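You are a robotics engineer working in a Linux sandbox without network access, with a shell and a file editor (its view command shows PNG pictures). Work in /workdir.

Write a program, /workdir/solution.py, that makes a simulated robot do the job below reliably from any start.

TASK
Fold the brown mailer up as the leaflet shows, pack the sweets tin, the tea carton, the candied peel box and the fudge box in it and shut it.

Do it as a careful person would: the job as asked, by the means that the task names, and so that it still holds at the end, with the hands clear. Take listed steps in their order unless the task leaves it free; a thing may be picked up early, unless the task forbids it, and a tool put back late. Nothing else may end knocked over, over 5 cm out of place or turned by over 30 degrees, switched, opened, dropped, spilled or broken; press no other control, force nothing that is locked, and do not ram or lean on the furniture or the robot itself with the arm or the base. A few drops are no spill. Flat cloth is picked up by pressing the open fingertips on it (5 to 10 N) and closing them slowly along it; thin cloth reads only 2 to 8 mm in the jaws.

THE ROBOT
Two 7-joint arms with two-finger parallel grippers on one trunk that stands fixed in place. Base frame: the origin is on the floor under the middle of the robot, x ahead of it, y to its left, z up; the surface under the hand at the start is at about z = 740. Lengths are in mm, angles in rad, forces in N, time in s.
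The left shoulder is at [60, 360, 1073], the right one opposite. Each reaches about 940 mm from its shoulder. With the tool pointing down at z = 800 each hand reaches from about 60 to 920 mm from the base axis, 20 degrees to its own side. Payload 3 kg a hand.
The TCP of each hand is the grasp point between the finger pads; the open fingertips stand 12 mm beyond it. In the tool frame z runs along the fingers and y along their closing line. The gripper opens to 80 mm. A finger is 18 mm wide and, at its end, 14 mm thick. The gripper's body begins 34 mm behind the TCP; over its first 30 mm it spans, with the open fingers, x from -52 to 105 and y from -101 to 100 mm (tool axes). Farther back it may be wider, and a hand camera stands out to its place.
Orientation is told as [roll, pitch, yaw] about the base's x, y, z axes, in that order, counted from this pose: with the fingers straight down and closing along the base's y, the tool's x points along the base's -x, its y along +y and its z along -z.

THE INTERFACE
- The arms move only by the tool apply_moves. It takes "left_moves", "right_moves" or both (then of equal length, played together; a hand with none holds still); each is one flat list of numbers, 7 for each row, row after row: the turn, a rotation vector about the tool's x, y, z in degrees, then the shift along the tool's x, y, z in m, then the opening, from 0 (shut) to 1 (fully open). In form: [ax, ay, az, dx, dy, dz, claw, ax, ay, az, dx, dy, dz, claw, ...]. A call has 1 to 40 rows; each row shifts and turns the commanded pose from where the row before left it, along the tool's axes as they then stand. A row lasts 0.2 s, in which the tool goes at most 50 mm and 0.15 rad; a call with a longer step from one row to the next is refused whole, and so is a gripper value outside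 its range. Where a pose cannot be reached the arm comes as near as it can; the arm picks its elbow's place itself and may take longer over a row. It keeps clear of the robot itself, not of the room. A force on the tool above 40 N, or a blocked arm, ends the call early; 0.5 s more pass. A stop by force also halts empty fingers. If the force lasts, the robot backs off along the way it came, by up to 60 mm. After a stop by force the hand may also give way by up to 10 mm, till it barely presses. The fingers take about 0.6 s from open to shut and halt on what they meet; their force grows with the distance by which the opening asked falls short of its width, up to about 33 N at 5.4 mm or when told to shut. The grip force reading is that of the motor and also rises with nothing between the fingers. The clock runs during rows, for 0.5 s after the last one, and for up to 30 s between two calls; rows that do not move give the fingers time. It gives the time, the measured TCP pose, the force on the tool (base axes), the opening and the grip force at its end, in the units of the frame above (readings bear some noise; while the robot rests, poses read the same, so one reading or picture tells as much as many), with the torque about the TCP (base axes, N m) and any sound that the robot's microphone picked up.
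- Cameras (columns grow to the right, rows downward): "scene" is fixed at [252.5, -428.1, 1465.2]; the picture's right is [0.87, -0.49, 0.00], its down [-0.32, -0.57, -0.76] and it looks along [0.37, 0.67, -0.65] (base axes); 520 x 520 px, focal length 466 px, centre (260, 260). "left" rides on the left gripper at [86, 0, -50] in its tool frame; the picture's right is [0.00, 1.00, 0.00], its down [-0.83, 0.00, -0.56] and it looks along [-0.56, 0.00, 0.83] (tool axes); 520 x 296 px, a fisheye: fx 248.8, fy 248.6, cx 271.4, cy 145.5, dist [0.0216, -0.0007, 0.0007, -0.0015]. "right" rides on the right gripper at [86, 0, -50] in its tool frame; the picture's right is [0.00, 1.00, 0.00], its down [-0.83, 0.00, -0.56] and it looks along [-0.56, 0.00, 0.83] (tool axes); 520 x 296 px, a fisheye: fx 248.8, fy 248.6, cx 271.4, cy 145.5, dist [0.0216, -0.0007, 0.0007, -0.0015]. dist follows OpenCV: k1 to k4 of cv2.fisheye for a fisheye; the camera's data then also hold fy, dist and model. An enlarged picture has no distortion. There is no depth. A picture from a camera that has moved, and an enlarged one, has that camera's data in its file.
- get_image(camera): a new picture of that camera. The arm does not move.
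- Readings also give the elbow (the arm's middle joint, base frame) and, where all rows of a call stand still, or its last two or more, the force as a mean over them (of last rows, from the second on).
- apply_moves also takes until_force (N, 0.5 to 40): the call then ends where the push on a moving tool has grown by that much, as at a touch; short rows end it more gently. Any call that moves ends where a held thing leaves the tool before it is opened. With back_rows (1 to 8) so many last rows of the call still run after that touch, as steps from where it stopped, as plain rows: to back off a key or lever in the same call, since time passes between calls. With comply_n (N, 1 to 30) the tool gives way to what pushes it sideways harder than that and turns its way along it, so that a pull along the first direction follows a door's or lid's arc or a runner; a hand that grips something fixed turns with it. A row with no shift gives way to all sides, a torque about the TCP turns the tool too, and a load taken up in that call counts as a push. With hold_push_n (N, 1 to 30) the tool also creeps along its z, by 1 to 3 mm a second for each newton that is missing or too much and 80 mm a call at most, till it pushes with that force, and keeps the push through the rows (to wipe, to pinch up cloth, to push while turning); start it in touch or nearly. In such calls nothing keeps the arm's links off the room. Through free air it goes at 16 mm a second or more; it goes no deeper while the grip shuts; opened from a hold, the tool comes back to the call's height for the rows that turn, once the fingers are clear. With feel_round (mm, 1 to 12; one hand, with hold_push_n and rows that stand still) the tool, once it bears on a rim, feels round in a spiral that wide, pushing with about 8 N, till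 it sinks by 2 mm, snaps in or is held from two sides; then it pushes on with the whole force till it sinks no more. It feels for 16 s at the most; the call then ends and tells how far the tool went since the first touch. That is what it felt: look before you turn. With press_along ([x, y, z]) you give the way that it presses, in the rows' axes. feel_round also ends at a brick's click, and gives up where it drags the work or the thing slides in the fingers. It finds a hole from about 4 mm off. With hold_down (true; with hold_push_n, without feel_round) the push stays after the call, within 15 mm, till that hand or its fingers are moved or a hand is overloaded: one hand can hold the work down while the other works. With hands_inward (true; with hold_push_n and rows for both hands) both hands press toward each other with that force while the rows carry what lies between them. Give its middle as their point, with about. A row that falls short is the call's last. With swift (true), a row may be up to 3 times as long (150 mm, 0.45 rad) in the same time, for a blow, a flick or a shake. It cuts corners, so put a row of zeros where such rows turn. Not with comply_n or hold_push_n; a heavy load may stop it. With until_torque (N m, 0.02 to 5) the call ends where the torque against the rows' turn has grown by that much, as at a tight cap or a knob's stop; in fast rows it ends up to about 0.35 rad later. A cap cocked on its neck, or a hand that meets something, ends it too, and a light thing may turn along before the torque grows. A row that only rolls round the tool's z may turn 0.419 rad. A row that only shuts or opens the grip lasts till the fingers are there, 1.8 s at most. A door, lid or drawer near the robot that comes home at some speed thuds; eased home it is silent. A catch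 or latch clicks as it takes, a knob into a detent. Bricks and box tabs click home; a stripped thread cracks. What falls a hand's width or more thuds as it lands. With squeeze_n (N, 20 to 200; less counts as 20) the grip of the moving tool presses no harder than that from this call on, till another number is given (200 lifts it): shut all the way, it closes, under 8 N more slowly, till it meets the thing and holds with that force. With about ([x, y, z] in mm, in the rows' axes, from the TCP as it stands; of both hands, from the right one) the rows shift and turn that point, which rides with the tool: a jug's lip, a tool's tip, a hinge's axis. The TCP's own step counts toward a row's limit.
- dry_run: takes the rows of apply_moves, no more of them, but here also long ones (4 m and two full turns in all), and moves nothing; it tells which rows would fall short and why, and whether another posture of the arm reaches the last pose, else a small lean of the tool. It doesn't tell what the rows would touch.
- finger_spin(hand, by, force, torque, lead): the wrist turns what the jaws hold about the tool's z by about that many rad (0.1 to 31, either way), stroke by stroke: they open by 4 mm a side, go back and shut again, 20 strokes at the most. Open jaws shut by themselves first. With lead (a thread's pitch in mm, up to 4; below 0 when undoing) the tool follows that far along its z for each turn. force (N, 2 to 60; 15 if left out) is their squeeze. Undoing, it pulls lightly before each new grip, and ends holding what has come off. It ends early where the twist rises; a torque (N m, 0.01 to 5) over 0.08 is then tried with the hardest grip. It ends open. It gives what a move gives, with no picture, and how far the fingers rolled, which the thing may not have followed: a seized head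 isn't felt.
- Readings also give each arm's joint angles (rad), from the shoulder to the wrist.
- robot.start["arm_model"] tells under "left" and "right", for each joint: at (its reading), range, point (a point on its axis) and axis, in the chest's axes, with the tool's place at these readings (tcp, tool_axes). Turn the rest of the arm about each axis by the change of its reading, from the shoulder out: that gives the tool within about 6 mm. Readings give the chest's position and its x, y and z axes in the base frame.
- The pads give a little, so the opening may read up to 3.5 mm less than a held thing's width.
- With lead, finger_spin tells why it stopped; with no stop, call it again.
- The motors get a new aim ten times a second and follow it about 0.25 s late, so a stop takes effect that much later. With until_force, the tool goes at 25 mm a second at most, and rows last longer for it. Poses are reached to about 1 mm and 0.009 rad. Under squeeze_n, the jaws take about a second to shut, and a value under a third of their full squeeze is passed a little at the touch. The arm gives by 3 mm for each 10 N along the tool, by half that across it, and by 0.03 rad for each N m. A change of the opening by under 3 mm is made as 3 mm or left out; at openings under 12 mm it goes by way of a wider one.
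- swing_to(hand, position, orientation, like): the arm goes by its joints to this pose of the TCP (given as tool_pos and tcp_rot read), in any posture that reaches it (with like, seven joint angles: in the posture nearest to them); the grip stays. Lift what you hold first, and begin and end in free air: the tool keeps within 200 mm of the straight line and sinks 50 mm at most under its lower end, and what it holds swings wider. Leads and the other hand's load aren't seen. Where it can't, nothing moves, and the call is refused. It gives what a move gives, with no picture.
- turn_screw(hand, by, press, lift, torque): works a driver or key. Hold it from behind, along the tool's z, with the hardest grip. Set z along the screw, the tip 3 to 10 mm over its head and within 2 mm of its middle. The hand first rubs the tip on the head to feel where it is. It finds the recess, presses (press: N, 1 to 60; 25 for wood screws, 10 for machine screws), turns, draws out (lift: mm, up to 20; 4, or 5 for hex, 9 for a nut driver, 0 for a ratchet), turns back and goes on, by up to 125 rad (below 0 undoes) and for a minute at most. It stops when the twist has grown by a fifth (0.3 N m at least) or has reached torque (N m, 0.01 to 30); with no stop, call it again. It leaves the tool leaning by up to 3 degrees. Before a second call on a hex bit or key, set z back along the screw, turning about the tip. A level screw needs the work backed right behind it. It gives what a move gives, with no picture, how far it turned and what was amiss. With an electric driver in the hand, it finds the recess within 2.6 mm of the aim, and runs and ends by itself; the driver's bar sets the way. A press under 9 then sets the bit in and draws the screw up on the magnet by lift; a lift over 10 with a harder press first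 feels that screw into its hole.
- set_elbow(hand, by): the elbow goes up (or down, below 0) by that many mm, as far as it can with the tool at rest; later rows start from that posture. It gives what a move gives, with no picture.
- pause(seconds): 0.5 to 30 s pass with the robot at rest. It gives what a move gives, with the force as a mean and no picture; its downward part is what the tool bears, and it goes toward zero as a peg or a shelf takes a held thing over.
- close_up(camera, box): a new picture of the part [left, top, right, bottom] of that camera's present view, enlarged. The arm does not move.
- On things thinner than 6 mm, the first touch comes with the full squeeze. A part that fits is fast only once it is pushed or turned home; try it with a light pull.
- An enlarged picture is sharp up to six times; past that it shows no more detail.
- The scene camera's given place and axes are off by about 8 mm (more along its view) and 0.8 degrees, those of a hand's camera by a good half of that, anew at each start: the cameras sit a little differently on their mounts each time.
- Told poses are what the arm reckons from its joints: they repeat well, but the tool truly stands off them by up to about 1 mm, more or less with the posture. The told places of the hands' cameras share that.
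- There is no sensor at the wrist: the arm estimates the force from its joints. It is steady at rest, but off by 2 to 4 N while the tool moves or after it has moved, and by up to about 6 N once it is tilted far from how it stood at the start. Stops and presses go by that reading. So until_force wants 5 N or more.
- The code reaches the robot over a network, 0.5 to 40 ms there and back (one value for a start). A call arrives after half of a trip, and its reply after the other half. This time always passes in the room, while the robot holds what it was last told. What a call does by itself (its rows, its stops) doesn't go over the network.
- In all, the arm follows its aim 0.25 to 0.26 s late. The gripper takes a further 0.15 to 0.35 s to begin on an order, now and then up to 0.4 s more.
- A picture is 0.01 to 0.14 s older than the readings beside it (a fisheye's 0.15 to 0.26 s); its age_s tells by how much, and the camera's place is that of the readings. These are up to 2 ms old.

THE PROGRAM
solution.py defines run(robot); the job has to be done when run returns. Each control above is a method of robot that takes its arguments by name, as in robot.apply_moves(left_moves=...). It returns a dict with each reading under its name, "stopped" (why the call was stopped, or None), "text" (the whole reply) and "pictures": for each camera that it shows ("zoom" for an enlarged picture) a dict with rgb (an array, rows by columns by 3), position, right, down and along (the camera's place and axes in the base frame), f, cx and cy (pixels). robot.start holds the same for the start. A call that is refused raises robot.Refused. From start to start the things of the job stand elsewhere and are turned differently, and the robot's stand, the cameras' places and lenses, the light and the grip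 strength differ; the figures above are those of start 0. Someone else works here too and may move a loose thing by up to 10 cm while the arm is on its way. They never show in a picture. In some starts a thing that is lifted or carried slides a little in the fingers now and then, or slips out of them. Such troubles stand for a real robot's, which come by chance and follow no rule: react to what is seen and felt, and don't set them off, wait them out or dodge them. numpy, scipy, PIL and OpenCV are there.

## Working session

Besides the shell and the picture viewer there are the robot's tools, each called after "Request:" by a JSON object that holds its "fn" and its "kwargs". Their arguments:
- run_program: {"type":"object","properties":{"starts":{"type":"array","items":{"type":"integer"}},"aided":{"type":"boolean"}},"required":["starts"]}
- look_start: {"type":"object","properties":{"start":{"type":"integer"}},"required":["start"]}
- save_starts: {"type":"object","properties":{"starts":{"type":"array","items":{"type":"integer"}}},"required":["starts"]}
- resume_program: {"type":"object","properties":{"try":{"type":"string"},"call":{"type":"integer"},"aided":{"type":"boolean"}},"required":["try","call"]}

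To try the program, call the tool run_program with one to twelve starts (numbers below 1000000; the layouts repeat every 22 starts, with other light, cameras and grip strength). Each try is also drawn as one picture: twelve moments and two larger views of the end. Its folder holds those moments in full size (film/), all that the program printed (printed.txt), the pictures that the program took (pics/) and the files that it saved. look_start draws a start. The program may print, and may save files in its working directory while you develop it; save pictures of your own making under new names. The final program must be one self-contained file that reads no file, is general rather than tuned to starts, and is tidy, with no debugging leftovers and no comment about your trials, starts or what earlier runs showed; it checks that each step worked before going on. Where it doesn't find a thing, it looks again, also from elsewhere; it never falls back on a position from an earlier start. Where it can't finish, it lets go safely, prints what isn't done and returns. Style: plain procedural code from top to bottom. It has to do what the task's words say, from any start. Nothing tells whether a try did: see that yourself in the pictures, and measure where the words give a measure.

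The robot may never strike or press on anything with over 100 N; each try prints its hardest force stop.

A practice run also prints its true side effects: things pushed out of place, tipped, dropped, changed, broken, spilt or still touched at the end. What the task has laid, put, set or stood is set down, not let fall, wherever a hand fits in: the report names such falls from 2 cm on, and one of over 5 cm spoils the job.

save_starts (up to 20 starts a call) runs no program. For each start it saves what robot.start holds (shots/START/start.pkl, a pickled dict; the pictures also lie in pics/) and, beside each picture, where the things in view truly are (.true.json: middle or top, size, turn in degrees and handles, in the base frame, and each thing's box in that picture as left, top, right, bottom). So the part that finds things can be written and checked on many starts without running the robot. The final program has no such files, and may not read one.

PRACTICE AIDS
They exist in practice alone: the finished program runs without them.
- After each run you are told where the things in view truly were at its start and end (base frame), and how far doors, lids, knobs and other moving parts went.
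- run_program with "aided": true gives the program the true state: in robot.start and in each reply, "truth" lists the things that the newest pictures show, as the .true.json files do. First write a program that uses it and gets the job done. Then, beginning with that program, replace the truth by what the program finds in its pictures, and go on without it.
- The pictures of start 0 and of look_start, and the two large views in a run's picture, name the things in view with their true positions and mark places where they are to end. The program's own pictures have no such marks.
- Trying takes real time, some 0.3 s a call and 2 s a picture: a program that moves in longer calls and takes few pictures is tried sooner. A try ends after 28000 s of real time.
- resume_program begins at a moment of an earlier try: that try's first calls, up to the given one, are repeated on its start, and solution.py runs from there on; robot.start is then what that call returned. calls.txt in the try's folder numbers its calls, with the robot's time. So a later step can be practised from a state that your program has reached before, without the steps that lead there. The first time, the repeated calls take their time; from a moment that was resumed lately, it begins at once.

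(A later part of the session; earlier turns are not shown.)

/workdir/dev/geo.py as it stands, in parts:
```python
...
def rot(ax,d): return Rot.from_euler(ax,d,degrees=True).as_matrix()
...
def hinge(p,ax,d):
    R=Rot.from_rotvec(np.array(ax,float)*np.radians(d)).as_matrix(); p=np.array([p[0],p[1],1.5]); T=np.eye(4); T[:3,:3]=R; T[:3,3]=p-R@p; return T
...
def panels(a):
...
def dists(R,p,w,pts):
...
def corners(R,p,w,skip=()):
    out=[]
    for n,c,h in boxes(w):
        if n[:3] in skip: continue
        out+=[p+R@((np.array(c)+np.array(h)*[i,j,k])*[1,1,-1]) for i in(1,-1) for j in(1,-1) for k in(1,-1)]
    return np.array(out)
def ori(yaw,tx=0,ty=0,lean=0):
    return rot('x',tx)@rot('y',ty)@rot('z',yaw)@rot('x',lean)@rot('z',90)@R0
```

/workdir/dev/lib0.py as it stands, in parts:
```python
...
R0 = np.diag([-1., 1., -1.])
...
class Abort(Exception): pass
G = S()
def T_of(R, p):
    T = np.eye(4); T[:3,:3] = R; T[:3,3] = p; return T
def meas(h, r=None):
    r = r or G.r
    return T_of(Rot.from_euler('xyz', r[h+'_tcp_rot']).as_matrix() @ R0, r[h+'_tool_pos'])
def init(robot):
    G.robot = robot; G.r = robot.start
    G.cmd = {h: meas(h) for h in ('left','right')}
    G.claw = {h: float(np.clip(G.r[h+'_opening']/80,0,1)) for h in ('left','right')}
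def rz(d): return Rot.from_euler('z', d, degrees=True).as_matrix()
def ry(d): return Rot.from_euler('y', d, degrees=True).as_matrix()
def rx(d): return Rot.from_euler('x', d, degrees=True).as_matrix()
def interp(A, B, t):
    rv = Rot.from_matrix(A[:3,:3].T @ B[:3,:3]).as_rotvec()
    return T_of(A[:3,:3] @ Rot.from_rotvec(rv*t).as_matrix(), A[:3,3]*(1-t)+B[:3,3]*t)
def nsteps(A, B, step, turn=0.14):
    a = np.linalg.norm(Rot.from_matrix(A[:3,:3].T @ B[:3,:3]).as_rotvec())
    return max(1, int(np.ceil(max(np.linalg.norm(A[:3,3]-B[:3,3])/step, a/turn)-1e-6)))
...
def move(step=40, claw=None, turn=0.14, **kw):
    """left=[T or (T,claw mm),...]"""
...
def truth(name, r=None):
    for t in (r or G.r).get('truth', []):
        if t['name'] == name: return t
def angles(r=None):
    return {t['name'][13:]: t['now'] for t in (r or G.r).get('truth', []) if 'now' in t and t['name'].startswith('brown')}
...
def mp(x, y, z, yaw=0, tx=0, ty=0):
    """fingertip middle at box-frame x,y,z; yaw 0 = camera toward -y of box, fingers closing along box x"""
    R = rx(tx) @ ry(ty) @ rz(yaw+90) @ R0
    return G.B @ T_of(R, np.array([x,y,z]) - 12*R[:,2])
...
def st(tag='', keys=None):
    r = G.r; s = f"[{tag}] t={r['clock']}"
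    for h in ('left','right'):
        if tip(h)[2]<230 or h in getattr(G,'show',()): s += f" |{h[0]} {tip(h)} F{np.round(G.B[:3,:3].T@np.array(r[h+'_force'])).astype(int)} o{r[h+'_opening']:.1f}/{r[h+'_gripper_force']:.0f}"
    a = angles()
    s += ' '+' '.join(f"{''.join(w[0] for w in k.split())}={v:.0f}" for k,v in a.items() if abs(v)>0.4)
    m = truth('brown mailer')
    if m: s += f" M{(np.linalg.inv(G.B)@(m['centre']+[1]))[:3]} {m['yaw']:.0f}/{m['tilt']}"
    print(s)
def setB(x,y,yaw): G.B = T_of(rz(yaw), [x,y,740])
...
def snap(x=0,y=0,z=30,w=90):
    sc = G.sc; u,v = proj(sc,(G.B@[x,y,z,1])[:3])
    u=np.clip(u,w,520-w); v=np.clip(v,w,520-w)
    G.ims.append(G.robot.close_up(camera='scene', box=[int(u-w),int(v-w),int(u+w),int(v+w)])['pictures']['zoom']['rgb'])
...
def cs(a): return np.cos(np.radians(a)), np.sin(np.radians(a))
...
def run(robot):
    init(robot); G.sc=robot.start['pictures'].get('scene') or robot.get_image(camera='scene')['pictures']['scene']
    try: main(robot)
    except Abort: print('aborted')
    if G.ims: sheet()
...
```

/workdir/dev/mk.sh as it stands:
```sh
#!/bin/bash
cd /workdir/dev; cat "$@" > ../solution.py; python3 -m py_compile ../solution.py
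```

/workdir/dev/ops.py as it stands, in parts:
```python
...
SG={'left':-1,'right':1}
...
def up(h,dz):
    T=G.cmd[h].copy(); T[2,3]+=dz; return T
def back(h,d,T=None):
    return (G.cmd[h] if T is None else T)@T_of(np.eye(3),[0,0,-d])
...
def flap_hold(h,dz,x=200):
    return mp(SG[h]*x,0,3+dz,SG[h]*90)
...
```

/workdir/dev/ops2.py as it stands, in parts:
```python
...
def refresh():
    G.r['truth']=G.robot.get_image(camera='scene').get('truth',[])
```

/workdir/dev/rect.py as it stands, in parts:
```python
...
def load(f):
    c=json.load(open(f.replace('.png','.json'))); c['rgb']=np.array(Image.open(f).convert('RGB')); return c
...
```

```bash
cd /workdir; cat > dev/g2.py <<'E'
import sys; sys.path.insert(0,'dev')
from geo import *
from scipy.optimize import minimize
RACK=int(sys.argv[1]); FE=int(sys.argv[2])
def pose(v,al,bw):
    yaw,lean,side,w,rho,z=v
    R=ori(yaw,0,0,lean)@rot('x',side)
    T=hinge((0,59),(1,0,0),bw)@hinge((90,0),(0,-1,0),al)
    C=(T@[90+rho,59+z-1.5,0,1])[:3]; n=-T[:3,2]
    d=R[:,1]*np.sign(R[:2,1]@[1,1])
    ext=9*abs(n@R[:,0])+7*abs(n@R[:,1])+max(0,n@R[:,2])*8
    f=C+n*ext; f[2]=z
    return R,f-d*(w/2+7),w,('+' if d@R[:,1]>0 else '-')
ST={}
def ev(v,al,show=False):
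    worst=[]
    for bw in ((78,) if al<0 else (80,92) if al<50 else (78,86)):
        if (al,bw) not in ST: ST[al,bw]=panels({'fw':79,'bw':bw,'rbe':max(al,0),'rfe':FE})
        pts=ST[al,bw]
        R,p,w,s=pose(v,al,bw); D=dists(R,p,w,{k:pts[k] for k in('fw','l','tf','rlw','rbe','rfe')})
        D={k:x for k,x in D.items() if not(k[0] in(('tip'+s,'fin'+s) if w>8 else ('tip+','tip-','fin+','fin-')) and k[1]=='rbe')}
        C=corners(R,p,w); D['low','floor']=C[:,2].min()-3+5
        D['x','rack']=np.maximum(232-C[:,0],C[:,2]-RACK).min()+3
        o=sorted(D,key=D.get); worst+=[D[k] for k in o[:4]]
        if show: print('   ',bw,p.round(),[(k,round(D[k])) for k in o[:4]])
    return np.array(worst)
lo=np.array([0,0,-20,0,36,12]); hi=np.array([110,35,20,80,47,40])
v=np.array([75,22,0,80,45,28.])
for al in (-8,0,20,40,60,80,100,120):
    v0=v.copy()
    def f(u):
        v=np.clip(lo+u*(hi-lo),lo,hi); f.v=v
        return np.log(np.exp(-ev(v,al)/2).sum())*2+20*np.abs(u-np.clip(u,0,1)).sum()+6*(((v-v0)/(hi-lo))**2).sum()
    u0=(v-lo)/(hi-lo)
    r=minimize(f,u0,method='Nelder-Mead',options=dict(maxfev=300,initial_simplex=np.vstack([u0,u0+0.25*np.diag(np.where(u0>.5,-1,1))]))); f(r.x); v=f.v
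    print(al,v.round()); ev(v,al,True)
E
(python3 dev/g2.py 52 0 > /tmp/a1 &  python3 dev/g2.py 22 0 > /tmp/a2; wait); cat /tmp/a1; echo; cat /tmp/a2
```

```text
-8 [49. 35.  0. 80. 41. 32.]
    78 [98. 50. 32.] [(('block', 'rlw'), 10), (('body', 'fw'), 11), (('body', 'rlw'), 13), (('body', 'rfe'), 16)]
0 [46. 35.  1. 80. 42. 31.]
    80 [99. 45. 31.] [(('body', 'fw'), 6), (('block', 'rlw'), 12), (('body', 'rfe'), 15), (('body', 'rlw'), 17)]
    92 [99. 39. 31.] [(('block', 'rlw'), -1), (('body', 'fw'), 1), (('body', 'rlw'), 8), (('block', 'l'), 12)]
20 [54. 33. -6. 80. 43. 40.]
    80 [109.  22.  44.] [(('x', 'rack'), 15), (('body', 'rfe'), 16), (('body', 'fw'), 17), (('body', 'rlw'), 22)]
    92 [109.  14.  44.] [(('block', 'rlw'), 13), (('body', 'rlw'), 14), (('x', 'rack'), 15), (('body', 'rfe'), 16)]
40 [45. 30. -9. 67. 46. 40.]
    80 [104.  13.  46.] [(('body', 'fw'), 20), (('x', 'rack'), 21), (('body', 'rfe'), 22), (('fin+', 'fw'), 26)]
    92 [105.   5.  46.] [(('block', 'rlw'), 17), (('fin+', 'fw'), 19), (('body', 'rlw'), 20), (('fin+', 'rfe'), 20)]
60 [ 33.  25. -19.  80.  45.  40.]
    78 [87.  4. 54.] [(('cam', 'rfe'), 27), (('x', 'rack'), 28), (('body', 'rbe'), 32), (('tip+', 'fw'), 32)]
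    86 [86. -3. 54.] [(('tip+', 'fw'), 26), (('block', 'rlw'), 26), (('body', 'rlw'), 26), (('fin+', 'fw'), 28)]
80 [ 30.  21. -20.  69.  47.  40.]
    78 [77. -1. 53.] [(('cam', 'rfe'), 27), (('body', 'rbe'), 32), (('body', 'rlw'), 33), (('tip+', 'fw'), 33)]
    86 [77. -7. 53.] [(('body', 'rlw'), 26), (('block', 'rlw'), 26), (('tip+', 'fw'), 27), (('cam', 'rfe'), 27)]
100 [ 22.  14. -17.  80.  47.  40.]
    78 [53. -0. 53.] [(('cam', 'rfe'), 23), (('body', 'rbe'), 28), (('cam', 'fw'), 28), (('body', 'rlw'), 31)]
    86 [53. -6. 53.] [(('block', 'l'), 23), (('body', 'rlw'), 23), (('cam', 'rfe'), 25), (('block', 'rlw'), 26)]
120 [ 17.  14. -15.  80.  47.  40.]
    78 [34.  6. 52.] [(('cam', 'fw'), 20), (('cam', 'rfe'), 22), (('body', 'rbe'), 27), (('block', 'l'), 28)]
    86 [34. -1. 52.] [(('block', 'l'), 19), (('body', 'rlw'), 21), (('cam', 'fw'), 22), (('cam', 'rfe'), 24)]

-8 [77. 28. -8. 80. 47. 27.]
    78 [127.  36.  33.] [(('body', 'rlw'), 12), (('x', 'rack'), 13), (('block', 'rlw'), 14), (('wrist', 'rlw'), 20)]
0 [91. 27. -2. 80. 47. 29.]
    80 [138.  27.  30.] [(('body', 'rlw'), 12), (('x', 'rack'), 14), (('wrist', 'rlw'), 23), (('body', 'rbe'), 27)]
    92 [138.  20.  30.] [(('body', 'rlw'), 13), (('block', 'rlw'), 14), (('x', 'rack'), 14), (('wrist', 'rlw'), 19)]
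20 [76. 29. -8. 75. 47. 33.]
    80 [129.  14.  38.] [(('x', 'rack'), 16), (('body', 'rlw'), 17), (('fin+', 'rfe'), 23), (('tip+', 'rfe'), 26)]
    92 [129.   7.  38.] [(('body', 'rlw'), 14), (('x', 'rack'), 16), (('block', 'rlw'), 17), (('fin+', 'rfe'), 17)]
40 [51. 30. -9. 60. 47. 40.]
    80 [111.  13.  45.] [(('x', 'rack'), 21), (('body', 'rfe'), 23), (('body', 'fw'), 25), (('fin+', 'rfe'), 27)]
    92 [111.   3.  45.] [(('block', 'rlw'), 18), (('fin+', 'rfe'), 19), (('body', 'rlw'), 19), (('x', 'rack'), 21)]
60 [ 39.  29. -20.  61.  47.  40.]
    78 [99.  5. 51.] [(('cam', 'rfe'), 28), (('fin+', 'fw'), 32), (('body', 'rbe'), 34), (('x', 'rack'), 34)]
    86 [98. -1. 51.] [(('block', 'rlw'), 26), (('fin+', 'fw'), 27), (('cam', 'rfe'), 29), (('body', 'rlw'), 29)]
80 [ 40.  26. -20.  48.  47.  40.]
    78 [89.  1. 49.] [(('cam', 'rfe'), 26), (('body', 'rlw'), 30), (('fin+', 'fw'), 32), (('body', 'fw'), 34)]
    86 [89. -5. 49.] [(('body', 'rlw'), 24), (('cam', 'rfe'), 26), (('fin+', 'fw'), 27), (('block', 'rlw'), 27)]
100 [ 27.  17. -20.  68.  47.  40.]
    78 [61. -1. 53.] [(('cam', 'rfe'), 22), (('body', 'rlw'), 29), (('body', 'rbe'), 29), (('cam', 'fw'), 31)]
    86 [61. -8. 53.] [(('body', 'rlw'), 21), (('cam', 'rfe'), 23), (('block', 'l'), 25), (('block', 'rlw'), 25)]
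120 [ 15.  15. -17.  80.  47.  40.]
    78 [34.  7. 53.] [(('cam', 'fw'), 19), (('cam', 'rfe'), 21), (('body', 'rbe'), 28), (('block', 'l'), 28)]
    86 [34.  0. 53.] [(('block', 'l'), 19), (('cam', 'fw'), 20), (('cam', 'rfe'), 22), (('body', 'rlw'), 24)]
```

```bash
cd /workdir; tail -5 runs/050_start4/calls.txt; cat >> dev/ops2.py <<'E'
def fold_frame(s,d,wall,al):
    """frame of an ear (side s, d=+1 back, -1 front): origin, along, up, outward normal"""
    c,sn=cs(wall); upv=np.array([0,d*c,sn]); out=np.array([0,d*sn,-c]); ca,sa=cs(al); ex=np.array([s,0,0.])
    return np.array([s*90,d*59,1.5]), ca*ex-sa*out, upv, sa*ex+ca*out
def ear_touch(s,d,al,wall,rho,z,yaw,lean,side,w):
    R=rz(s*yaw)@rx(lean)@ry(s*side)@rz(90)@R0
    o,e,u,n=fold_frame(s,d,wall,al)
    C=o+rho*e+(z-1.5)*u+1.5*n
    if w==0: f=C+n*(9*abs(n@R[:,0])+14*abs(n@R[:,1])+8*max(0,n@R[:,2])); f[2]=z
    else:
        f=C+n*(9*abs(n@R[:,0])+7*abs(n@R[:,1])+8*max(0,n@R[:,2])); f[2]=z
        f-=R[:,1]*np.sign(R[:2,1]@[s,1])*(w/2+7)
    return G.B@T_of(R,f-12*R[:,2])
def back_ear(h,top=135):
    s=SG[h]; A=(-10,20,40,60,80,100,135)
    def P(al):
        I=lambda v: np.interp(al,A,v)
        return ear_touch(s,1,al,I((78,88,88,86,84,82,80)),44,I((31,36,37,37,37,37,36)),I((60,54,45,34,28,22,15)),I((33,32,30,25,20,15,14)),I((-2,-6,-10,-17,-18,-17,-15)),80)
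    move(**{h:[back(h,130,P(-10)),back(h,50,P(-10))]},claw=80,step=45)
    move(**{h:P(-10)},step=15); refresh(); st('be0'); snap(s*100,50,60,80)
    move(**{h:[P(a) for a in (0,10,20,30,40)]},step=10); refresh(); st('be40'); snap(s*100,50,60,80)
    move(**{h:[P(a) for a in np.linspace(55,top,6)]},step=12); refresh(); st('betop'); snap(s*100,50,60,80)
    G.r=G.robot.pause(seconds=4)
    move(**{h:[P(a) for a in np.linspace(top-15,70,4)]},step=15)
    move(**{h:back(h,50)},step=25); refresh(); st('be rel')
def front_ear(h,top=140):
    s=SG[h]; P=lambda al: ear_touch(s,-1,al,np.interp(al,(-10,20,top),(78,86,80)),38,30,0,0,0,0)
    move(**{h:[back(h,70,P(-15)),P(-15)]},claw=0,step=30); refresh(); st('fe0')
    move(**{h:[P(a) for a in np.linspace(0,top,10)]},step=12); refresh(); st('fetop'); snap(s*100,-20,60,80)
    G.r=G.robot.pause(seconds=4)
    move(**{h:[P(a) for a in np.linspace(top-15,70,4)]},step=15)
    move(**{h:back(h,70)},step=25); refresh(); st('fe rel')
E
cat > dev/f3.py <<'E'
def main(robot):
    setB(498,137,-89.3)
    G.cmd['right']=up('right',-8)
    back_ear('left'); front_ear('left')
    move(left=[flap_hold('left',100),flap_hold('left',5)],claw=80,step=35)
    move(left=flap_hold('left',-5),step=3); st('hold2')
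    move(right=up('right',120),step=30)
    back_ear('right'); front_ear('right'); 
    move(right=mp(200,-60,200,60)); refresh(); st('end'); snap(0,0,50,100)
E
sed -i 's/^    a = angles()$/    a = angles(); a.update(derived())/' dev/lib0.py; cat >> dev/lib0.py <<'E'
def derived():
    out={}; Bi=np.linalg.inv(G.B); a=angles()
    for nm,d,ks in (('back wall',1,('right back ear','left back ear')),('front wall',-1,('right front ear','left front ear'))):
        for k in ks:
            t=truth('brown mailer '+k)
            if t and nm not in a:
                ax=Bi[:3,:3]@t['axis']; ax=ax*np.sign(ax[2]+1e-3*d*ax[1]); out[nm]=np.degrees(np.arctan2(ax[2],d*ax[1]))
    return out
E
sh dev/mk.sh lib0.py ops.py ops2.py f3.py
```

```text
49 82.7 s pause
50 86.0 s apply_moves
51 86.9 s apply_moves
52 86.9 s get_image
53 86.9 s close_up
```

Request:
{"fn": "resume_program", "kwargs": {"try": "050_start4", "call": 53, "aided": true}}

```text
start 4: the program ran to its end; ended at 115 s after 23 calls; force stops 0; side effects: gift box right inner is still touched; picture: runs/051_start4/film.png
truly, at the start (base frame, mm): brown mailer middle [512.0, 138.0, 741.0], turned -94.0 degrees; sweets tin middle [727.0, 327.0, 750.0], turned 27.0 degrees; brown mailer inside top [516.0, 138.0, 743.0], turned -94.0 degrees; tea carton middle [656.0, 502.0, 750.0], turned -172.0 degrees; candied peel box middle [506.0, 443.0, 749.0], turned -76.0 degrees; fudge box middle [786.0, 435.0, 750.0], turned 158.0 degrees; brown mailer right outer wall middle [504.0, 13.0, 741.0], turned to -0.0 degrees (shut 90.0, open 0.0); brown mailer right wall top middle [502.0, -21.0, 741.0], turned to 0.0 degrees (shut 90.0, open 0.0); brown mailer right inner wall middle [500.0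, -56.0, 741.0], turned to 0.0 degrees (shut 90.0, open 0.0); brown mailer right back ear middle [594.0, 16.0, 741.0], turned to 0.0 degrees (shut 90.0, open 0.0); brown mailer right front ear middle [416.0, 28.0, 741.0], turned to -0.0 degrees (shut 90.0, open 0.0); brown mailer back wall middle [603.0, 132.0, 741.0], turned to -0.0 degrees (shut 90.0, open 0.0); holder side middle [521.0, -185.0, 766.0], turned -90.0 degrees; holder side middle [567.0, -185.0, 766.0], turned -90.0 degrees; holder side middle [475.0, -185.0, 766.0], turned -90.0 degrees; brown mailer right lid wing middle [685.0, 22.0, 741.0], turned to 0.0 degrees (shut 90.0, open 0.0)
truly, at the end (base frame, mm): brown mailer middle [514.0, 133.0, 742.0], turned -93.0 degrees; sweets tin middle [727.0, 327.0, 750.0], turned 27.0 degrees; brown mailer inside top [518.0, 133.0, 743.0], turned -93.0 degrees; tea carton middle [656.0, 502.0, 750.0], turned -172.0 degrees; candied peel box middle [506.0, 443.0, 749.0], turned -76.0 degrees; fudge box middle [786.0, 435.0, 750.0], turned 158.0 degrees; brown mailer right inner wall middle [503.0, -61.0, 741.0], turned to 0.3 degrees (shut 90.0, open 0.0); brown mailer right wall top middle [505.0, -26.0, 741.0], turned to -0.2 degrees (shut 90.0, open 0.0); brown mailer left front ear middle [443.0, 254.0, 765.0], turned to -1.5 degrees (shut 90.0, open 0.0); brown mailer right outer wall middle [507.0, 8.0, 742.0], turned to -0.0 degrees (shut 90.0, open 0.0); brown mailer left outer wall middle [521.0, 258.0, 742.0], turned to 0.3 degrees (shut 90.0, open 0.0); brown mailer left wall top middle [523.0, 293.0, 742.0], turned to 0.0 degrees (shut 90.0, open 0.0); brown mailer right back ear middle [576.0, 13.0, 770.0], turned to -1.1 degrees (shut 90.0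, open 0.0); brown mailer right front ear middle [430.0, 22.0, 765.0], turned to -0.8 degrees (shut 90.0, open 0.0); brown mailer left back ear middle [564.0, 226.0, 778.0], turned to 77.5 degrees (shut 90.0, open 0.0); holder side middle [521.0, -185.0, 766.0], turned -90.0 degrees
truly, parts that move: brown mailer right outer wall turns from 90 (shut) to 0 (open) degrees: -0 at the start, -0.9 to 0.6 on the way, -0 at the end; brown mailer right wall top turns from 90 (shut) to 0 (open) degrees: 0 at the start, -0.3 to 0.3 on the way, -0.2 at the end; brown mailer right inner wall turns from 90 (shut) to 0 (open) degrees: 0 at the start, -0.1 to 0.4 on the way, 0.3 at the end; brown mailer right back ear turns from 90 (shut) to 0 (open) degrees: 0 at the start, -4.6 to 0.8 on the way, -1.1 at the end; brown mailer right front ear turns from 90 (shut) to 0 (open) degrees: -0 at the start, -0.8 to -0 on the way, -0.8 at the end; brown mailer back wall turns from 90 (shut) to 0 (open) degrees: -0 at the start, -0 to 137.6 on the way, 72.6 at the end; brown mailer right lid wing turns from 90 (shut) to 0 (open) degrees: 0 at the start, 0 to 0 on the way, 0 at the end; brown mailer front wall turns from 90 (shut) to 0 (open) degrees: 90 at the start, 27.9 to 90 on the way, 53.3 at the end
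[be0] t=91.0 |l [-105.7   47.1   29.4] F[0 2 0] o79.7/0 |r [199.6   1.2   3.2] F[ 0 -4 15] o80.0/0 lbe=1 low=1 row=-1 rfe=-1 rbe=-1 bw=74 fw=78 M[ 0. -0.  2.] -89/0
[be40] t=92.7 |l [-94.8  11.3  30.1] F[-1  2 -1] o80.0/1 |r [199.5   1.3   3.2] F[-1 -4 14] o80.0/0 lbe=41 low=1 lfe=-1 rbe=-1 bw=88 fw=61 M[ 0. -0.  2.] -89/0
[betop] t=95.7 |l [-22.8  17.   24.5] F[-1  1  0] o80.0/0 |r [199.5   1.5   3.2] F[ 2 -5 15] o80.0/0 bw=75 lbe=136 fw=64 rbe=-1 rfe=-1 low=0 l=-1 M[ 0. -0.  1.] -89/0
[be rel] t=102.4 |l [-71.3 -16.3  67.6] F[ 1  1 -2] o79.7/0 |r [199.3   1.6   3.2] F[ 0 -1 13] o80.0/0 lbe=78 lfe=-0 fw=64 rbe=-1 rfe=-1 bw=72 M[ 0. -0.  2.] -89/0
[fe0] t=104.6 |l [-122.6  -89.3   29.6] F[-2  0  2] o0.0/20 |r [200.6   2.4   3.3] F[ 1  1 14] o79.7/0 lfe=-2 rbe=-1 rfe=-1 low=0 fw=28 bw=72 M[ 4.2 15.   2. ] -93/0
[fetop] t=107.9 |l [-71.  -26.3  29.9] F[-1  1  0] o0.0/20 |r [200.4   2.5   3.2] F[ 1  1 14] o79.7/0 lfe=-2 fw=53 lbe=78 rbe=-1 rfe=-1 bw=72 M[ 4.2 15.9  2. ] -93/0
   NOTE ['left hand out of reach, approached as far as the arm can: row 2 (row 2: joint 5, 6 at its end (1 is at the shoulder); short by 7.0 mm and 0.0 rad)']
SHORT left [ -1.   -0.9 -30.7]
[fail] t=114.8 |l [-119.   -33.8   69.3] F[ 1  0 -1] o0.0/20 |r [200.3   2.4   3.2] F[ 1  1 14] o79.7/0 lfe=-2 rbe=-1 rfe=-1 lbe=78 bw=72 fw=53 M[ 4.2 15.9  2. ] -93/0
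aborted
```

```bash
cd /workdir; cat > dev/jl.py <<'E'
import sys,numpy as np
np.set_printoptions(precision=2,suppress=True,linewidth=200)
for f in sys.argv[2:]:
  for l in open(f'runs/{f}/log.txt'):
    r=eval(l); print(r['clock'],*[f"{h[0]} {np.round(r[h+'_tool_pos']).astype(int)} q{np.array(r[h+'_joint angles'])} e{np.round(r[h+'_elbow']).astype(int)}" for h in ('left','right') if h[0] in sys.argv[1]])
E
python3 dev/jl.py l 048_start4 050_start4 051_start4 | awk 'NR%2==0'; python3 -c "
import pickle; M=pickle.load(open('shots/5/start.pkl','rb'))['arm_model']; print(M['left'])"
```

```text
5.7 l [610 252 982] q[ 0.05  0.14  0.14  2.13 -0.03  0.87 -1.6 ] e[ 185  342 1374]
9.5 l [539 162 763] q[ 0.04  0.67  0.33  1.98 -0.12  0.93 -2.78] e[ 316  324 1273]
14.1 l [540 162 757] q[ 0.04  0.68  0.32  1.98 -0.12  0.91 -2.78] e[ 318  324 1270]
18.5 l [541 162 757] q[ 0.04  0.68  0.32  1.98 -0.12  0.91 -2.78] e[ 318  324 1269]
27.4 l [540 162 757] q[ 0.04  0.68  0.32  1.98 -0.12  0.91 -2.78] e[ 318  324 1270]
32.4 l [613 283 902] q[ 0.05  0.27  0.09  2.19 -0.03  0.68 -1.46] e[ 223  345 1355]
37.4 l [613 283 902] q[ 0.05  0.27  0.09  2.19 -0.03  0.68 -1.47] e[ 223  345 1355]
40.8 l [665 196 763] q[-0.01  0.73  0.25  1.92  0.32  0.47 -1.69] e[ 331  343 1254]
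45.1 l [664 196 757] q[-0.01  0.75  0.25  1.91  0.32  0.47 -1.68] e[ 334  343 1250]
54.2 l [648 199 885] q[ 0.15  0.42  0.1   2.01  0.07  0.69 -1.37] e[ 261  321 1327]
58.6 l [768 158 820] q[ 0.25  0.89  0.04  1.36 -0.04  0.88 -1.27] e[ 348  284 1207]
65.2 l [609 157 966] q[ 0.27  0.23  0.09  2.05 -0.03  0.85 -1.2 ] e[ 205  313 1362]
42.5 l [638 197 762] q[-0.01  0.69  0.26  2.02  0.35  0.43 -1.71] e[ 322  342 1267]
46.7 l [637 197 757] q[-0.01  0.7   0.26  2.01  0.35  0.42 -1.71] e[ 324  342 1264]
54.9 l [637 197 756] q[-0.01  0.7   0.26  2.02  0.35  0.41 -1.71] e[ 324  342 1264]
57.9 l [637 197 756] q[-0.01  0.7   0.26  2.02  0.35  0.41 -1.71] e[ 324  342 1264]
61.9 l [621 199 886] q[ 0.16  0.36  0.11  2.11  0.07  0.65 -1.36] e[ 245  321 1339]
67.4 l [788 168 812] q[ 0.38  1.02 -0.19  1.16  0.2   1.03  0.17] e[ 355  259 1169]
72.8 l [632 167 959] q[ 0.54  0.36 -0.24  1.86  0.14  1.07  0.23] e[ 231  281 1340]
77.3 l [514 168 808] q[ 0.55  0.53 -0.21  2.04  0.3   1.07  0.14] e[ 263  254 1306]
86.0 l [641 167 960] q[ 0.52  0.39 -0.23  1.81  0.14  1.09  0.23] e[ 239  280 1334]
89.7 l [524 272 822] q[ 0.44  0.29 -0.25  2.48  1.71  0.46 -2.42] e[ 219  308 1353]
92.7 l [502 235 780] q[ 0.68  0.43 -0.31  2.39  2.61  0.25 -2.87] e[ 234  251 1327]
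101.5 l [498 210 774] q[ 1.29  0.71 -0.67  2.28  2.44  0.03 -2.09] e[ 179  129 1271]
104.6 l [407 258 782] q[-0.04  0.53  0.45  2.28  2.6  -0.43 -2.28] e[ 286  334 1308]
113.9 l [464 256 782] q[-0.05  0.64  0.42  2.07  2.65 -0.53 -2.4 ] e[ 310  339 1282]
{'at': [-0.41923, -0.55083, 0.06702, 2.80527, 0.04503, 0.88698, -0.39078], 'range': [[-2.86234, 2.86234], [-1.72788, 1.72788], [-2.86234, 2.86234], [0.10472, 3.03687], [-2.86234, 2.86234], [-0.57596, 3.12414], [-3.64774, 2.07694]], 'point': [[60.0, 360.0, 0.0], [60.0, 360.0, 0.0], [-91.1, 292.7, 269.3], [-24.8, 316.2, 312.3], [300.0, 445.9, 133.5], [300.0, 445.9, 133.5], [381.3, 479.4, 26.5]], 'axis': [[0.0, 0.0, -1.0], [-0.4071, 0.9134, 0.0], [0.4781, 0.2131, -0.8521], [-0.354, 0.9346, 0.0351], [-0.7166, -0.2951, 0.632], [-0.3807, 0.9247, 0.0002], [0.0004, -0.0001, 1.0]], 'slides': [False, False, False, False, False, False, False], 'tcp': [381.3, 479.4, -73.5], 'tool_axes': [[-1.0, 0.0002, 0.0004], [0.0002, 1.0, 0.0001], [-0.0004, 0.0001, -1.0]]}
```

```bash
cd /workdir; cat > dev/arm.py <<'E'
def rodrigues(a,t):
    K=np.array([[0,-a[2],a[1]],[a[2],0,-a[0]],[-a[1],a[0],0]]); return np.eye(3)+np.sin(t)*K+(1-np.cos(t))*K@K
def fk(h,q):
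    m=G.model[h]; R=np.eye(3); t=G.chest.copy(); P=np.zeros((7,3)); A=np.zeros((7,3))
    for i in range(7):
        p,a=m['point'][i],m['axis'][i]; P[i]=R@p+t; A[i]=R@a
        r=rodrigues(a,q[i]-m['at'][i]); t=t+R@(p-r@p); R=R@r
    x=R@m['tcp']+t
    return T_of(R@m['tool_axes'].T,x), np.vstack([np.cross(A,x-P).T/1000,A.T]), P
def load_model(M):
    G.model={h:{k:np.array(v,float) for k,v in M[h].items()} for h in ('left','right')}
    for m in G.model.values():
        m['axis']/=np.linalg.norm(m['axis'],axis=1)[:,None]; u,_,v=np.linalg.svd(m['tool_axes']); m['tool_axes']=u@v
    G.chest=np.array([0,0,1073.])
def pose_err(T,U):
    D=U[:3,:3]@T[:3,:3].T
    return np.r_[(U[:3,3]-T[:3,3])/1000,0.5*np.array([D[2,1]-D[1,2],D[0,2]-D[2,0],D[1,0]-D[0,1]])]
def follow(h,q,U,n=2):
    for _ in range(n):
        T,J,P=fk(h,q); e=pose_err(T,U); q=q+J.T@np.linalg.solve(J@J.T+1e-5*np.eye(6),e)
    return q,P,np.linalg.norm(e)
def dense(path,step=30,turn=0.12):
    out=[path[0]]
    for B in path[1:]:
        A=out[-1]; k=nsteps(A,B,step,turn); out+=[interp(A,B,(j+1)/k) for j in range(k)]
    return out
def strain(h,q,path):
    lo,hi=G.model[h]['range'].T; worst=0
    for U in path:
        q1,P,e=follow(h,q,U); m=np.minimum(q1-lo,hi-q1)
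        out=SG[h]*-1
        c=(np.maximum(0,0.45-m)**2).sum()*20+max(0,np.abs(q1-q).max()-0.15)*15+max(0,0.5-abs(q1[5]))**2*8+max(0,e-0.004)*200
        c+=(max(0,out*P[3,1]-(370 if h=='left' else 480))/50)**2+(max(0,130-out*P[3,1])/70)**2+(max(0,1130-P[3,2])/80)**2
        worst=max(worst,c); q=q1
    return worst
def postures(h,U):
    """the arm's postures for one pose, from elbow out to elbow in"""
    d=U[:2,3]-G.model[h]['point'][0,:2]; az=np.arctan2(d[1],d[0])
    ya=np.arctan2(-U[1,0],-U[0,0]); q7=(ya-az+0.785+np.pi)%(2*np.pi)-np.pi-0.785
    lo,hi=G.model[h]['range'].T; out=[]
    for q1 in np.arange(-0.9,1.3,0.2):
        q=np.array([-az+q1,0.5,-0.8*q1,2.1,0,0.8,-q7*G.s7]); T=fk(h,q)[0]
        for V in dense([T,U],80,0.3)[1:]+[U]*3: q,P,e=follow(h,q,V,1)
        for w in (0,-2*np.pi,2*np.pi):
            k=q+[0,0,0,0,0,0,w]
            if e<1e-3 and (k>lo+0.05).all() and (k<hi-0.05).all(): out.append(k)
    return out
def best_postures(h,path,q0=None):
    path=dense([p[0] if isinstance(p,tuple) else p for p in path])
    C=[(strain(h,q,path)+(0 if q0 is None else 0.03*np.abs(q-q0).sum()),q) for q in postures(h,path[0])]
    return sorted(C,key=lambda c:c[0])
def stage(h,path):
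    t0=time.process_time(); C=best_postures(h,path,np.array(G.r[h+'_joint angles'])); t1=time.process_time()
    U=path[0][0] if isinstance(path[0],tuple) else path[0]; c0=G.r['clock']
    for c,q in C[:4]:
        try: G.r=G.robot.swing_to(hand=h,position=[float(v) for v in U[:3,3]],orientation=[float(v) for v in Rot.from_matrix(U[:3,:3]@R0).as_euler('xyz')],like=[float(v) for v in q])
        except G.robot.Refused as e: print('refused',e); continue
        open('log.txt','a').write(repr({k:v for k,v in G.r.items() if k not in('pictures','truth','text')})+'\n')
        G.cmd[h]=U
        print(f"  swing {h} cost {c:.1f} cpu {t1-t0:.1f} t {G.r['clock']-c0:.1f} dq {np.abs(np.array(G.r[h+'_joint angles'])-q).max():.2f} err {meas(h)[:3,3]-U[:3,3]}",G.r['stopped'] or '')
        return
    raise Abort()
G.s7=1
E
cat > dev/k1.py <<'E'
import pickle,os
src=''.join(open('/workdir/dev/'+f).read() for f in ('lib0.py','ops.py','ops2.py','arm.py')); exec(src)
np.set_printoptions(precision=2)
load_model(pickle.load(open('/workdir/shots/5/start.pkl','rb'))['arm_model'])
for h in ('left','right'):
  for q7 in (-1,0,1):
    T=fk(h,np.array([0.3,0.5,0,2.1,0,0.8,q7]))[0]; print(h,q7,T[:3,3],np.arctan2(-T[1,0],-T[0,0]))
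  print(G.model[h]['range'])
E
python3 dev/k1.py
```

```text
left -1 [561.26 204.89 801.68] -1.3152463412288982
left 0 [561.3  204.91 801.67] -0.3000038914026793
left 1 [561.3  204.95 801.68] 0.7152370246473769
[[-2.86  2.86]
 [-1.73  1.73]
 [-2.86  2.86]
 [ 0.1   3.04]
 [-2.86  2.86]
 [-0.58  3.12]
 [-3.65  2.08]]
right -1 [ 561.32 -204.93  801.6 ] 1.3150824346805823
right 0 [ 561.34 -204.94  801.6 ] 0.2998441808484157
right 1 [ 561.35 -204.96  801.6 ] -0.7154050257300388
[[-2.86  2.86]
 [-1.73  1.73]
 [-2.86  2.86]
 [ 0.1   3.04]
 [-2.86  2.86]
 [-0.58  3.12]
 [-3.65  2.08]]
```

```bash
cd /workdir; python3 - <<'E'
s=open('dev/arm.py').read()
s=s.replace("ya=np.arctan2(-U[1,0],-U[0,0]); q7=(ya-az+0.785+np.pi)%(2*np.pi)-np.pi-0.785","ya=np.arctan2(-U[1,0],-U[0,0]); q7=(-SG[h]*(ya-az)+0.785+np.pi)%(2*np.pi)-np.pi-0.785")
s=s.replace("np.array([-az+q1,0.5,-0.8*q1,2.1,0,0.8,-q7*G.s7])","np.array([SG[h]*az+q1,0.5,-0.8*q1,2.1,0,0.8,q7])").replace("G.s7=1\n","")
open('dev/arm.py','w').write(s)
s=open('dev/ops2.py').read()
s=s.replace("R=rz(s*yaw)@rx(lean)@ry(s*side)@rz(90)@R0","R=rz(s*yaw)@rx(lean)@ry(-s*side)@rz(90)@R0")
s=s[:s.index('def back_ear')]+'''def back_ear_path(h,top=135):
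    s=SG[h]; A=(-10,20,40,60,80,100,135)
    def P(al):
        I=lambda v: np.interp(al,A,v)
        return ear_touch(s,1,al,I((78,88,88,86,84,82,80)),44,I((31,36,37,37,37,37,36)),I((60,54,45,34,28,22,15)),I((33,32,30,25,20,15,14)),I((-2,-6,-10,-17,-18,-17,-15)),80)
    return [back(h,110,P(-10)),back(h,40,P(-10))],[P(-10)],[P(a) for a in (0,10,20,30,40)],[P(a) for a in np.linspace(55,top,6)],[P(a) for a in np.linspace(top-15,70,4)]+[back(h,60,P(70))]
def back_ear(h):
    s=SG[h]; p=back_ear_path(h); stage(h,sum(p,[]))
    move(**{h:p[0]},claw=80,step=45)
    move(**{h:p[1]},step=15); refresh(); st('be0'); snap(s*100,50,60,80)
    move(**{h:p[2]},step=10); refresh(); st('be40'); snap(s*100,50,60,80)
    move(**{h:p[3]},step=12); refresh(); st('betop'); snap(s*100,50,60,80)
    G.r=G.robot.pause(seconds=4)
    move(**{h:p[4]},step=20); refresh(); st('be rel')
def front_ear_path(h,top=140):
    s=SG[h]; P=lambda al: ear_touch(s,-1,al,np.interp(al,(-15,20,top),(74,86,80)),38,30,0,0,0,0)
    return [back(h,70,P(-15)),P(-15)],[P(a) for a in np.linspace(0,top,10)],[P(a) for a in np.linspace(top-15,70,4)]+[back(h,70,P(70))]
def front_ear(h):
    s=SG[h]; p=front_ear_path(h); stage(h,sum(p,[]))
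    move(**{h:p[0]},claw=0,step=30); refresh(); st('fe0')
    move(**{h:p[1]},step=12); refresh(); st('fetop'); snap(s*100,-20,60,80)
    G.r=G.robot.pause(seconds=4)
    move(**{h:p[2]},step=20); refresh(); st('fe rel')
'''
open('dev/ops2.py','w').write(s)
s=open('dev/lib0.py').read()
s=s.replace("    init(robot); G.sc","    init(robot); load_model(robot.start.get('arm_model') or pickle.load(open('/workdir/shots/4/start.pkl','rb'))['arm_model']); G.sc")
open('dev/lib0.py','w').write(s)
E
cat > dev/k1.py <<'E'
import pickle,os
src=''.join(open('/workdir/dev/'+f).read() for f in ('lib0.py','ops.py','ops2.py','arm.py')); exec(src)
np.set_printoptions(precision=2)
load_model(pickle.load(open('/workdir/shots/5/start.pkl','rb'))['arm_model'])
G.cmd={'left':np.eye(4),'right':np.eye(4)}
for B in ((400,150,-90),(500,140,-90),(420,70,-90),(440,250,-90)):
  setB(*B)
  for h in ('left','right'):
    for f in (back_ear_path,front_ear_path):
        t=time.time(); C=best_postures(h,sum(f(h),[])); print(B,h,f.__name__,[round(float(c),1) for c,q in C[:6]],C[0][1],fk(h,C[0][1])[2][3].round(),round(time.time()-t,1))
E
python3 dev/k1.py
```

```text
(400, 150, -90) left back_ear_path [3.2, 6.2] [ 0.49 -0.15 -0.44  2.86  1.32  0.45 -2.24] [  99.  379. 1397.] 0.0Traceback (most recent call last):
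  File "/workdir/dev/k1.py", line 10, in <module>
    t=time.time(); C=best_postures(h,sum(f(h),[])); print(B,h,f.__name__,[round(float(c),1) for c,q in C[:6]],C[0][1],fk(h,C[0][1])[2][3].round(),round(time.time()-t,1))
                                                                                                              ~^^^
IndexError: list index out of range
```

```bash
cd /workdir; cat > dev/k1.py <<'E'
import pickle,os
src=''.join(open('/workdir/dev/'+f).read() for f in ('lib0.py','ops.py','ops2.py','arm.py')); exec(src)
np.set_printoptions(precision=2)
load_model(pickle.load(open('/workdir/shots/5/start.pkl','rb'))['arm_model'])
G.cmd={'left':np.eye(4),'right':np.eye(4)}
for B in ((465,150,-90),(500,140,-90),(480,70,-90),(480,250,-90),(550,150,-90)):
  setB(*B)
  for h in ('left','right'):
    for f in (back_ear_path,front_ear_path):
        t=time.time(); C=best_postures(h,sum(f(h),[])); print(B,h,f.__name__,[round(float(c),1) for c,q in C[:6]],C and C[0][1],C and fk(h,C[0][1])[2][3].round(),round(time.time()-t,1))
E
python3 dev/k1.py
```

```text
(465, 150, -90) left back_ear_path [2.0, 2.3, 3.8, 4.5, 6.5, 10.8] [ 0.43  0.02 -0.39  2.67  1.31  0.53 -2.2 ] [ 148.  354. 1387.] 0.1
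(465, 150, -90) left front_ear_path [3.8, 3.8, 6.4, 6.4, 11.4, 11.4] [ 0.18 -0.14  0.11  2.96  0.05  0.32  0.24] [  96.  345. 1397.] 0.1
(465, 150, -90) right back_ear_path [4.3, 5.1, 6.8] [-0.24  0.45  0.86  2.54  0.05 -0.19 -0.62] [ 255. -344. 1335.] 0.0
(465, 150, -90) right front_ear_path [0.0, 0.1, 0.1, 0.1, 0.1, 0.2] [ 1.64  0.33 -0.7   2.39  0.43  0.54  0.59] [ 103. -194. 1351.] 0.1
(500, 140, -90) left back_ear_path [1.9, 2.1, 2.4, 2.9, 3.2, 3.6] [ 0.49  0.11 -0.43  2.56  1.31  0.56 -2.17] [ 172.  340. 1379.] 0.1
(500, 140, -90) left front_ear_path [2.2, 2.2, 2.4, 2.4, 4.4, 4.4] [ 0.17 -0.05  0.1   2.85  0.01  0.34  0.26] [ 124.  340. 1393.] 0.1
(500, 140, -90) right back_ear_path [3.6, 4.4, 5.3, 5.9] [-0.28  0.49  0.84  2.46  0.02 -0.13 -0.66] [ 267. -355. 1326.] 0.0
(500, 140, -90) right front_ear_path [0.0, 0.0, 0.0, 0.1, 0.1, 0.1] [ 1.54  0.37 -0.68  2.33  0.44  0.56  0.51] [ 117. -188. 1345.] 0.1
(480, 70, -90) left back_ear_path [8.5, 10.2, 10.7, 15.7] [-1.23  0.48  1.41  2.72  0.58  0.02 -1.55] [ 189.  482. 1347.] 0.0
(480, 70, -90) left front_ear_path [2.0, 2.0, 2.0, 2.0, 3.5, 3.5] [ 0.37 -0.03  0.1   2.82  0.01  0.35  0.46] [ 124.  326. 1391.] 0.1
(480, 70, -90) right back_ear_path [6.5, 7.2, 11.1] [-0.65  0.48  1.11  2.62  0.22 -0.15 -0.96] [ 248. -408. 1336.] 0.0
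(480, 70, -90) right front_ear_path [0.3, 0.3, 0.3, 0.3, 0.3, 0.4] [ 0.02  0.19  0.69  2.56 -0.29  0.45  0.96] [ 182. -305. 1371.] 0.1
(480, 250, -90) left back_ear_path [1.2, 1.3, 1.3, 1.5, 1.7, 2.0] [ 0.37  0.1  -0.62  2.57  1.13  0.7  -2.27] [ 169.  369. 1381.] 0.1
(480, 250, -90) left front_ear_path [3.6, 3.6, 6.0, 6.0, 10.8, 10.8] [ 0.05 -0.13 -0.11  2.95 -0.04  0.32 -0.01] [ 101.  366. 1397.] 0.1
(480, 250, -90) right back_ear_path [1.9, 2.1, 2.4, 3.1, 3.7, 4.1] [ 0.22  0.51  0.51  2.28 -0.19 -0.12 -0.25] [ 263. -272. 1314.] 0.1
(480, 250, -90) right front_ear_path [0.0, 0.0, 0.0, 0.0, 0.0, 0.0] [ 0.45  0.51  0.53  2.06 -0.41  0.67  1.25] [ 237. -228. 1314.] 0.1
(550, 150, -90) left back_ear_path [1.6, 1.8, 1.9, 2.2, 2.4, 2.5] [ 0.37  0.22 -0.35  2.41  1.25  0.61 -2.11] [ 204.  335. 1365.] 0.1
(550, 150, -90) left front_ear_path [0.8, 0.8, 0.9, 0.9, 0.9, 0.9] [-0.25  0.06  0.45  2.7  -0.07  0.39  0.27] [ 160.  348. 1384.] 0.1
(550, 150, -90) right back_ear_path [2.6, 2.9, 3.3, 3.7, 4.0, 4.1] [-0.22  0.56  0.75  2.3  -0.06 -0.04 -0.62] [ 287. -352. 1308.] 0.1
(550, 150, -90) right front_ear_path [0.0, 0.0, 0.0, 0.0, 0.0, 0.0] [ 0.2   0.44  0.55  2.19 -0.4   0.61  1.04] [ 245. -278. 1329.] 0.1
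```

```bash
cd /workdir; python3 - <<'E'
s=open('dev/arm.py').read()
a=s.index('def strain'); b=s.index('def best_postures')
s=s[:a]+'''def strain(h,q,path,show=False):
    lo,hi=G.model[h]['range'].T; worst=0; out=-SG[h]
    for U in path:
        q1,P,e=follow(h,q,U); m=np.minimum(q1-lo,hi-q1); ey=out*P[3,1]
        c=[(np.maximum(0,0.3-m)**2).sum()*40,max(0,np.abs(q1-q).max()-0.2)*10,max(0,e-0.004)*200,
           (max(0,ey-(370 if h=='left' else 450))/50)**2+(max(0,170-ey)/70)**2+(max(0,1130-P[3,2])/80)**2]
        if show and sum(c)>worst: G.why=(np.round(c,1),q1,P[3].round())
        worst=max(worst,sum(c)); q=q1
    return worst
def postures(h,U):
    """the arm's postures for one pose, from elbow out to elbow in"""
    d=U[:2,3]-G.model[h]['point'][0,:2]; az=np.arctan2(d[1],d[0])
    ya=np.arctan2(-U[1,0],-U[0,0]); q7=(-SG[h]*(ya-az)+0.785+np.pi)%(2*np.pi)-np.pi-0.785
    lo,hi=G.model[h]['range'].T; out=[]
    q=np.array([SG[h]*az,0.5,0,2.1,0,0.8,q7])
    for V in dense([fk(h,q)[0],U],50,0.15)[1:]+[U]*2: q=follow(h,q,V,1)[0]
    for sg in (1,-1):
        k=q; n0=None
        for i in range(28):
            n=np.linalg.svd(fk(h,k)[1])[2][-1]
            n0=n*(sg*np.sign(n[0]) if n0 is None else np.sign(n@n0))
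            k,P,e=follow(h,k+0.25*n0*(i>0 or sg<0),U)
            if P[3,2]<1100: break
            w=(k-(lo+hi)/2+np.pi)%(2*np.pi)-np.pi+(lo+hi)/2
            if e<3e-3 and (w>lo+0.03).all() and (w<hi-0.03).all() and 60<-SG[h]*P[3,1]<520: out.append(w)
    return out
'''+s[b:]
open('dev/arm.py','w').write(s)
E
cat > dev/k1.py <<'E'
import pickle,os
src=''.join(open('/workdir/dev/'+f).read() for f in ('lib0.py','ops.py','ops2.py','arm.py')); exec(src)
np.set_printoptions(precision=2)
load_model(pickle.load(open('/workdir/shots/5/start.pkl','rb'))['arm_model'])
G.cmd={'left':np.eye(4),'right':np.eye(4)}
for B in ((465,150,-90),(500,140,-90),(480,70,-90),(480,250,-90),(550,150,-90)):
  setB(*B)
  for h in ('left','right'):
    for f in (back_ear_path,front_ear_path):
        t=time.time(); p=sum(f(h),[]); C=best_postures(h,p); G.why=None; strain(h,C[0][1],dense(p),1); print(B,h,f.__name__[:5],len(C),[round(float(c),1) for c,q in C[:4]],C[0][1],G.why,round(time.time()-t,1))
E
python3 dev/k1.py
```

```text
(465, 150, -90) left back_ 28 [0.9, 1.0, 1.0, 1.1] [ 0.82  0.03 -0.78  2.67  1.31  0.54 -2.21] (array([0. , 0. , 0.8, 0. ]), array([ 0.9 ,  0.3 , -0.58,  2.59,  1.67,  0.53, -1.82]), array([ 195.,  262., 1354.])) 0.2
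(465, 150, -90) left front 24 [0.9, 1.6, 1.9, 2.0] [-0.96 -0.69  1.52  2.85  1.2   0.75 -0.53] (array([0. , 0. , 0.6, 0.3]), array([-1.36, -0.65,  2.  ,  2.77,  1.47,  0.59, -0.72]), array([  89.,  131., 1304.])) 0.2
(465, 150, -90) right back_ 38 [0.2, 0.3, 0.4, 0.9] [-0.69  0.87  1.14  2.34 -1.7   0.29  0.7 ] (array([0. , 0. , 0.2, 0. ]), array([-0.58,  1.05,  1.19,  2.28, -1.66,  0.51,  1.16]), array([ 344., -453., 1204.])) 0.3
(465, 150, -90) right front 27 [0.0, 0.0, 0.0, 0.0] [ 0.89  0.25  0.    2.4  -0.    0.49  0.89] None 0.2
(500, 140, -90) left back_ 25 [0.7, 0.7, 0.8, 0.9] [ 1.13  0.21 -1.08  2.56  1.4   0.68 -2.2 ] (array([0. , 0. , 0.7, 0. ]), array([ 1.12,  0.45, -0.81,  2.49,  1.66,  0.67, -1.73]), array([ 196.,  216., 1333.])) 0.2
(500, 140, -90) left front 27 [0.5, 0.5, 0.5, 0.8] [ 0.1  -0.05  0.18  2.85  0.03  0.34  0.25] (array([0.5, 0. , 0. , 0. ]), array([ 0.1 , -0.05,  0.18,  2.85,  0.03,  0.34,  0.25]), array([ 124.,  339., 1393.])) 0.2
(500, 140, -90) right back_ 32 [0.2, 0.4, 0.7, 0.8] [-0.67  0.86  1.09  2.28 -1.56  0.25  0.54] (array([0. , 0. , 0.2, 0. ]), array([-0.55,  0.99,  1.13,  2.22, -1.52,  0.43,  1.03]), array([ 341., -443., 1217.])) 0.3
(500, 140, -90) right front 27 [0.0, 0.0, 0.0, 0.0] [ 0.82  0.28  0.    2.35 -0.    0.51  0.82] None 0.2
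(480, 70, -90) left back_ 29 [0.8, 0.9, 1.1, 1.1] [ 1.42  0.19 -1.17  2.59  1.54  0.59 -2.15] (array([0. , 0.1, 0.7, 0. ]), array([ 1.33,  0.48, -0.83,  2.48,  1.78,  0.63, -1.65]), array([ 164.,  185., 1328.])) 0.2
(480, 70, -90) left front 30 [0.3, 0.3, 0.3, 0.8] [ 0.3  -0.03  0.18  2.82  0.02  0.35  0.46] (array([0.3, 0. , 0. , 0. ]), array([ 0.3 , -0.03,  0.18,  2.82,  0.02,  0.35,  0.46]), array([ 123.,  325., 1391.])) 0.2
(480, 70, -90) right back_ 35 [0.8, 1.0, 1.3, 1.3] [-0.76  0.63  0.98  2.45 -1.43  0.02  0.41] (array([0. , 0. , 0.8, 0. ]), array([-0.61,  0.66,  0.85,  2.37, -1.58, -0.02,  0.57]), array([ 289., -444., 1290.])) 0.3
(480, 70, -90) right front 30 [0.0, 0.0, 0.0, 0.0] [ 0.75  0.15  0.    2.57 -0.    0.43  0.75] None 0.2
(480, 250, -90) left back_ 25 [0.6, 0.6, 0.7, 0.7] [ 0.79  0.16 -1.04  2.56  1.2   0.76 -2.3 ] (array([0. , 0. , 0.6, 0. ]), array([ 0.85,  0.37, -0.82,  2.58,  1.51,  0.71, -1.9 ]), array([ 215.,  273., 1347.])) 0.2
(480, 250, -90) left front 23 [0.7, 1.0, 1.8, 2.0] [-1.29 -0.67  1.53  2.84  1.18  0.74 -0.83] (array([0. , 0. , 0.6, 0. ]), array([-1.7 , -0.64,  2.01,  2.76,  1.45,  0.57, -1.02]), array([ 162.,  155., 1306.])) 0.2
(480, 250, -90) right back_ 31 [0.1, 0.2, 0.2, 0.3] [-0.42  0.99  1.12  2.11 -1.66  0.42  0.74] (array([0. , 0. , 0.1, 0. ]), array([-0.28,  1.13,  1.15,  2.01, -1.58,  0.58,  1.16]), array([ 369., -370., 1179.])) 0.3
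(480, 250, -90) right front 23 [0.0, 0.0, 0.0, 0.0] [ 0.54  0.49  0.44  2.07 -0.34  0.65  1.2 ] None 0.2
(550, 150, -90) left back_ 23 [0.5, 0.5, 0.6, 0.6] [ 1.15  0.5  -1.18  2.39  1.5   0.94 -2.19] (array([0. , 0. , 0.5, 0. ]), array([ 1.15,  0.63, -0.93,  2.36,  1.64,  0.84, -1.67]), array([ 211.,  180., 1300.])) 0.2
(550, 150, -90) left front 26 [0.0, 0.0, 0.0, 0.0] [0.22 0.06 0.   2.7  0.   0.38 0.22] None 0.2
(550, 150, -90) right back_ 29 [0.2, 0.3, 0.3, 0.4] [-0.64  0.97  1.1   2.14 -1.43  0.33  0.36] (array([0. , 0. , 0.2, 0. ]), array([-0.48,  1.03,  1.09,  2.08, -1.38,  0.44,  0.86]), array([ 351., -430., 1204.])) 0.2
(550, 150, -90) right front 23 [0.0, 0.0, 0.0, 0.0] [ 0.77  0.37  0.    2.2  -0.    0.57  0.77] None 0.2
```

```bash
cd /workdir; sed -i 's/q1,P,e=follow(h,q,U); m=/q1,P,e=follow(h,q,U,3); m=/' dev/arm.py; cat > dev/f3.py <<'E'
def main(robot):
    setB(498,137,-89.3)
    G.cmd['right']=up('right',-8)
    move(left=mp(-200,20,250,-30),step=45)
    back_ear('left'); front_ear('left')
    p=[flap_hold('left',100),flap_hold('left',5)]; stage('left',p)
    move(left=p,claw=80,step=35)
    move(left=flap_hold('left',-5),step=3); st('hold2')
    move(right=up('right',120),step=30)
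    back_ear('right'); front_ear('right'); 
    move(right=mp(200,-60,200,30)); refresh(); st('end'); snap(0,0,50,100)
E
sh dev/mk.sh lib0.py ops.py ops2.py arm.py f3.py
```

```text
(no output)
```

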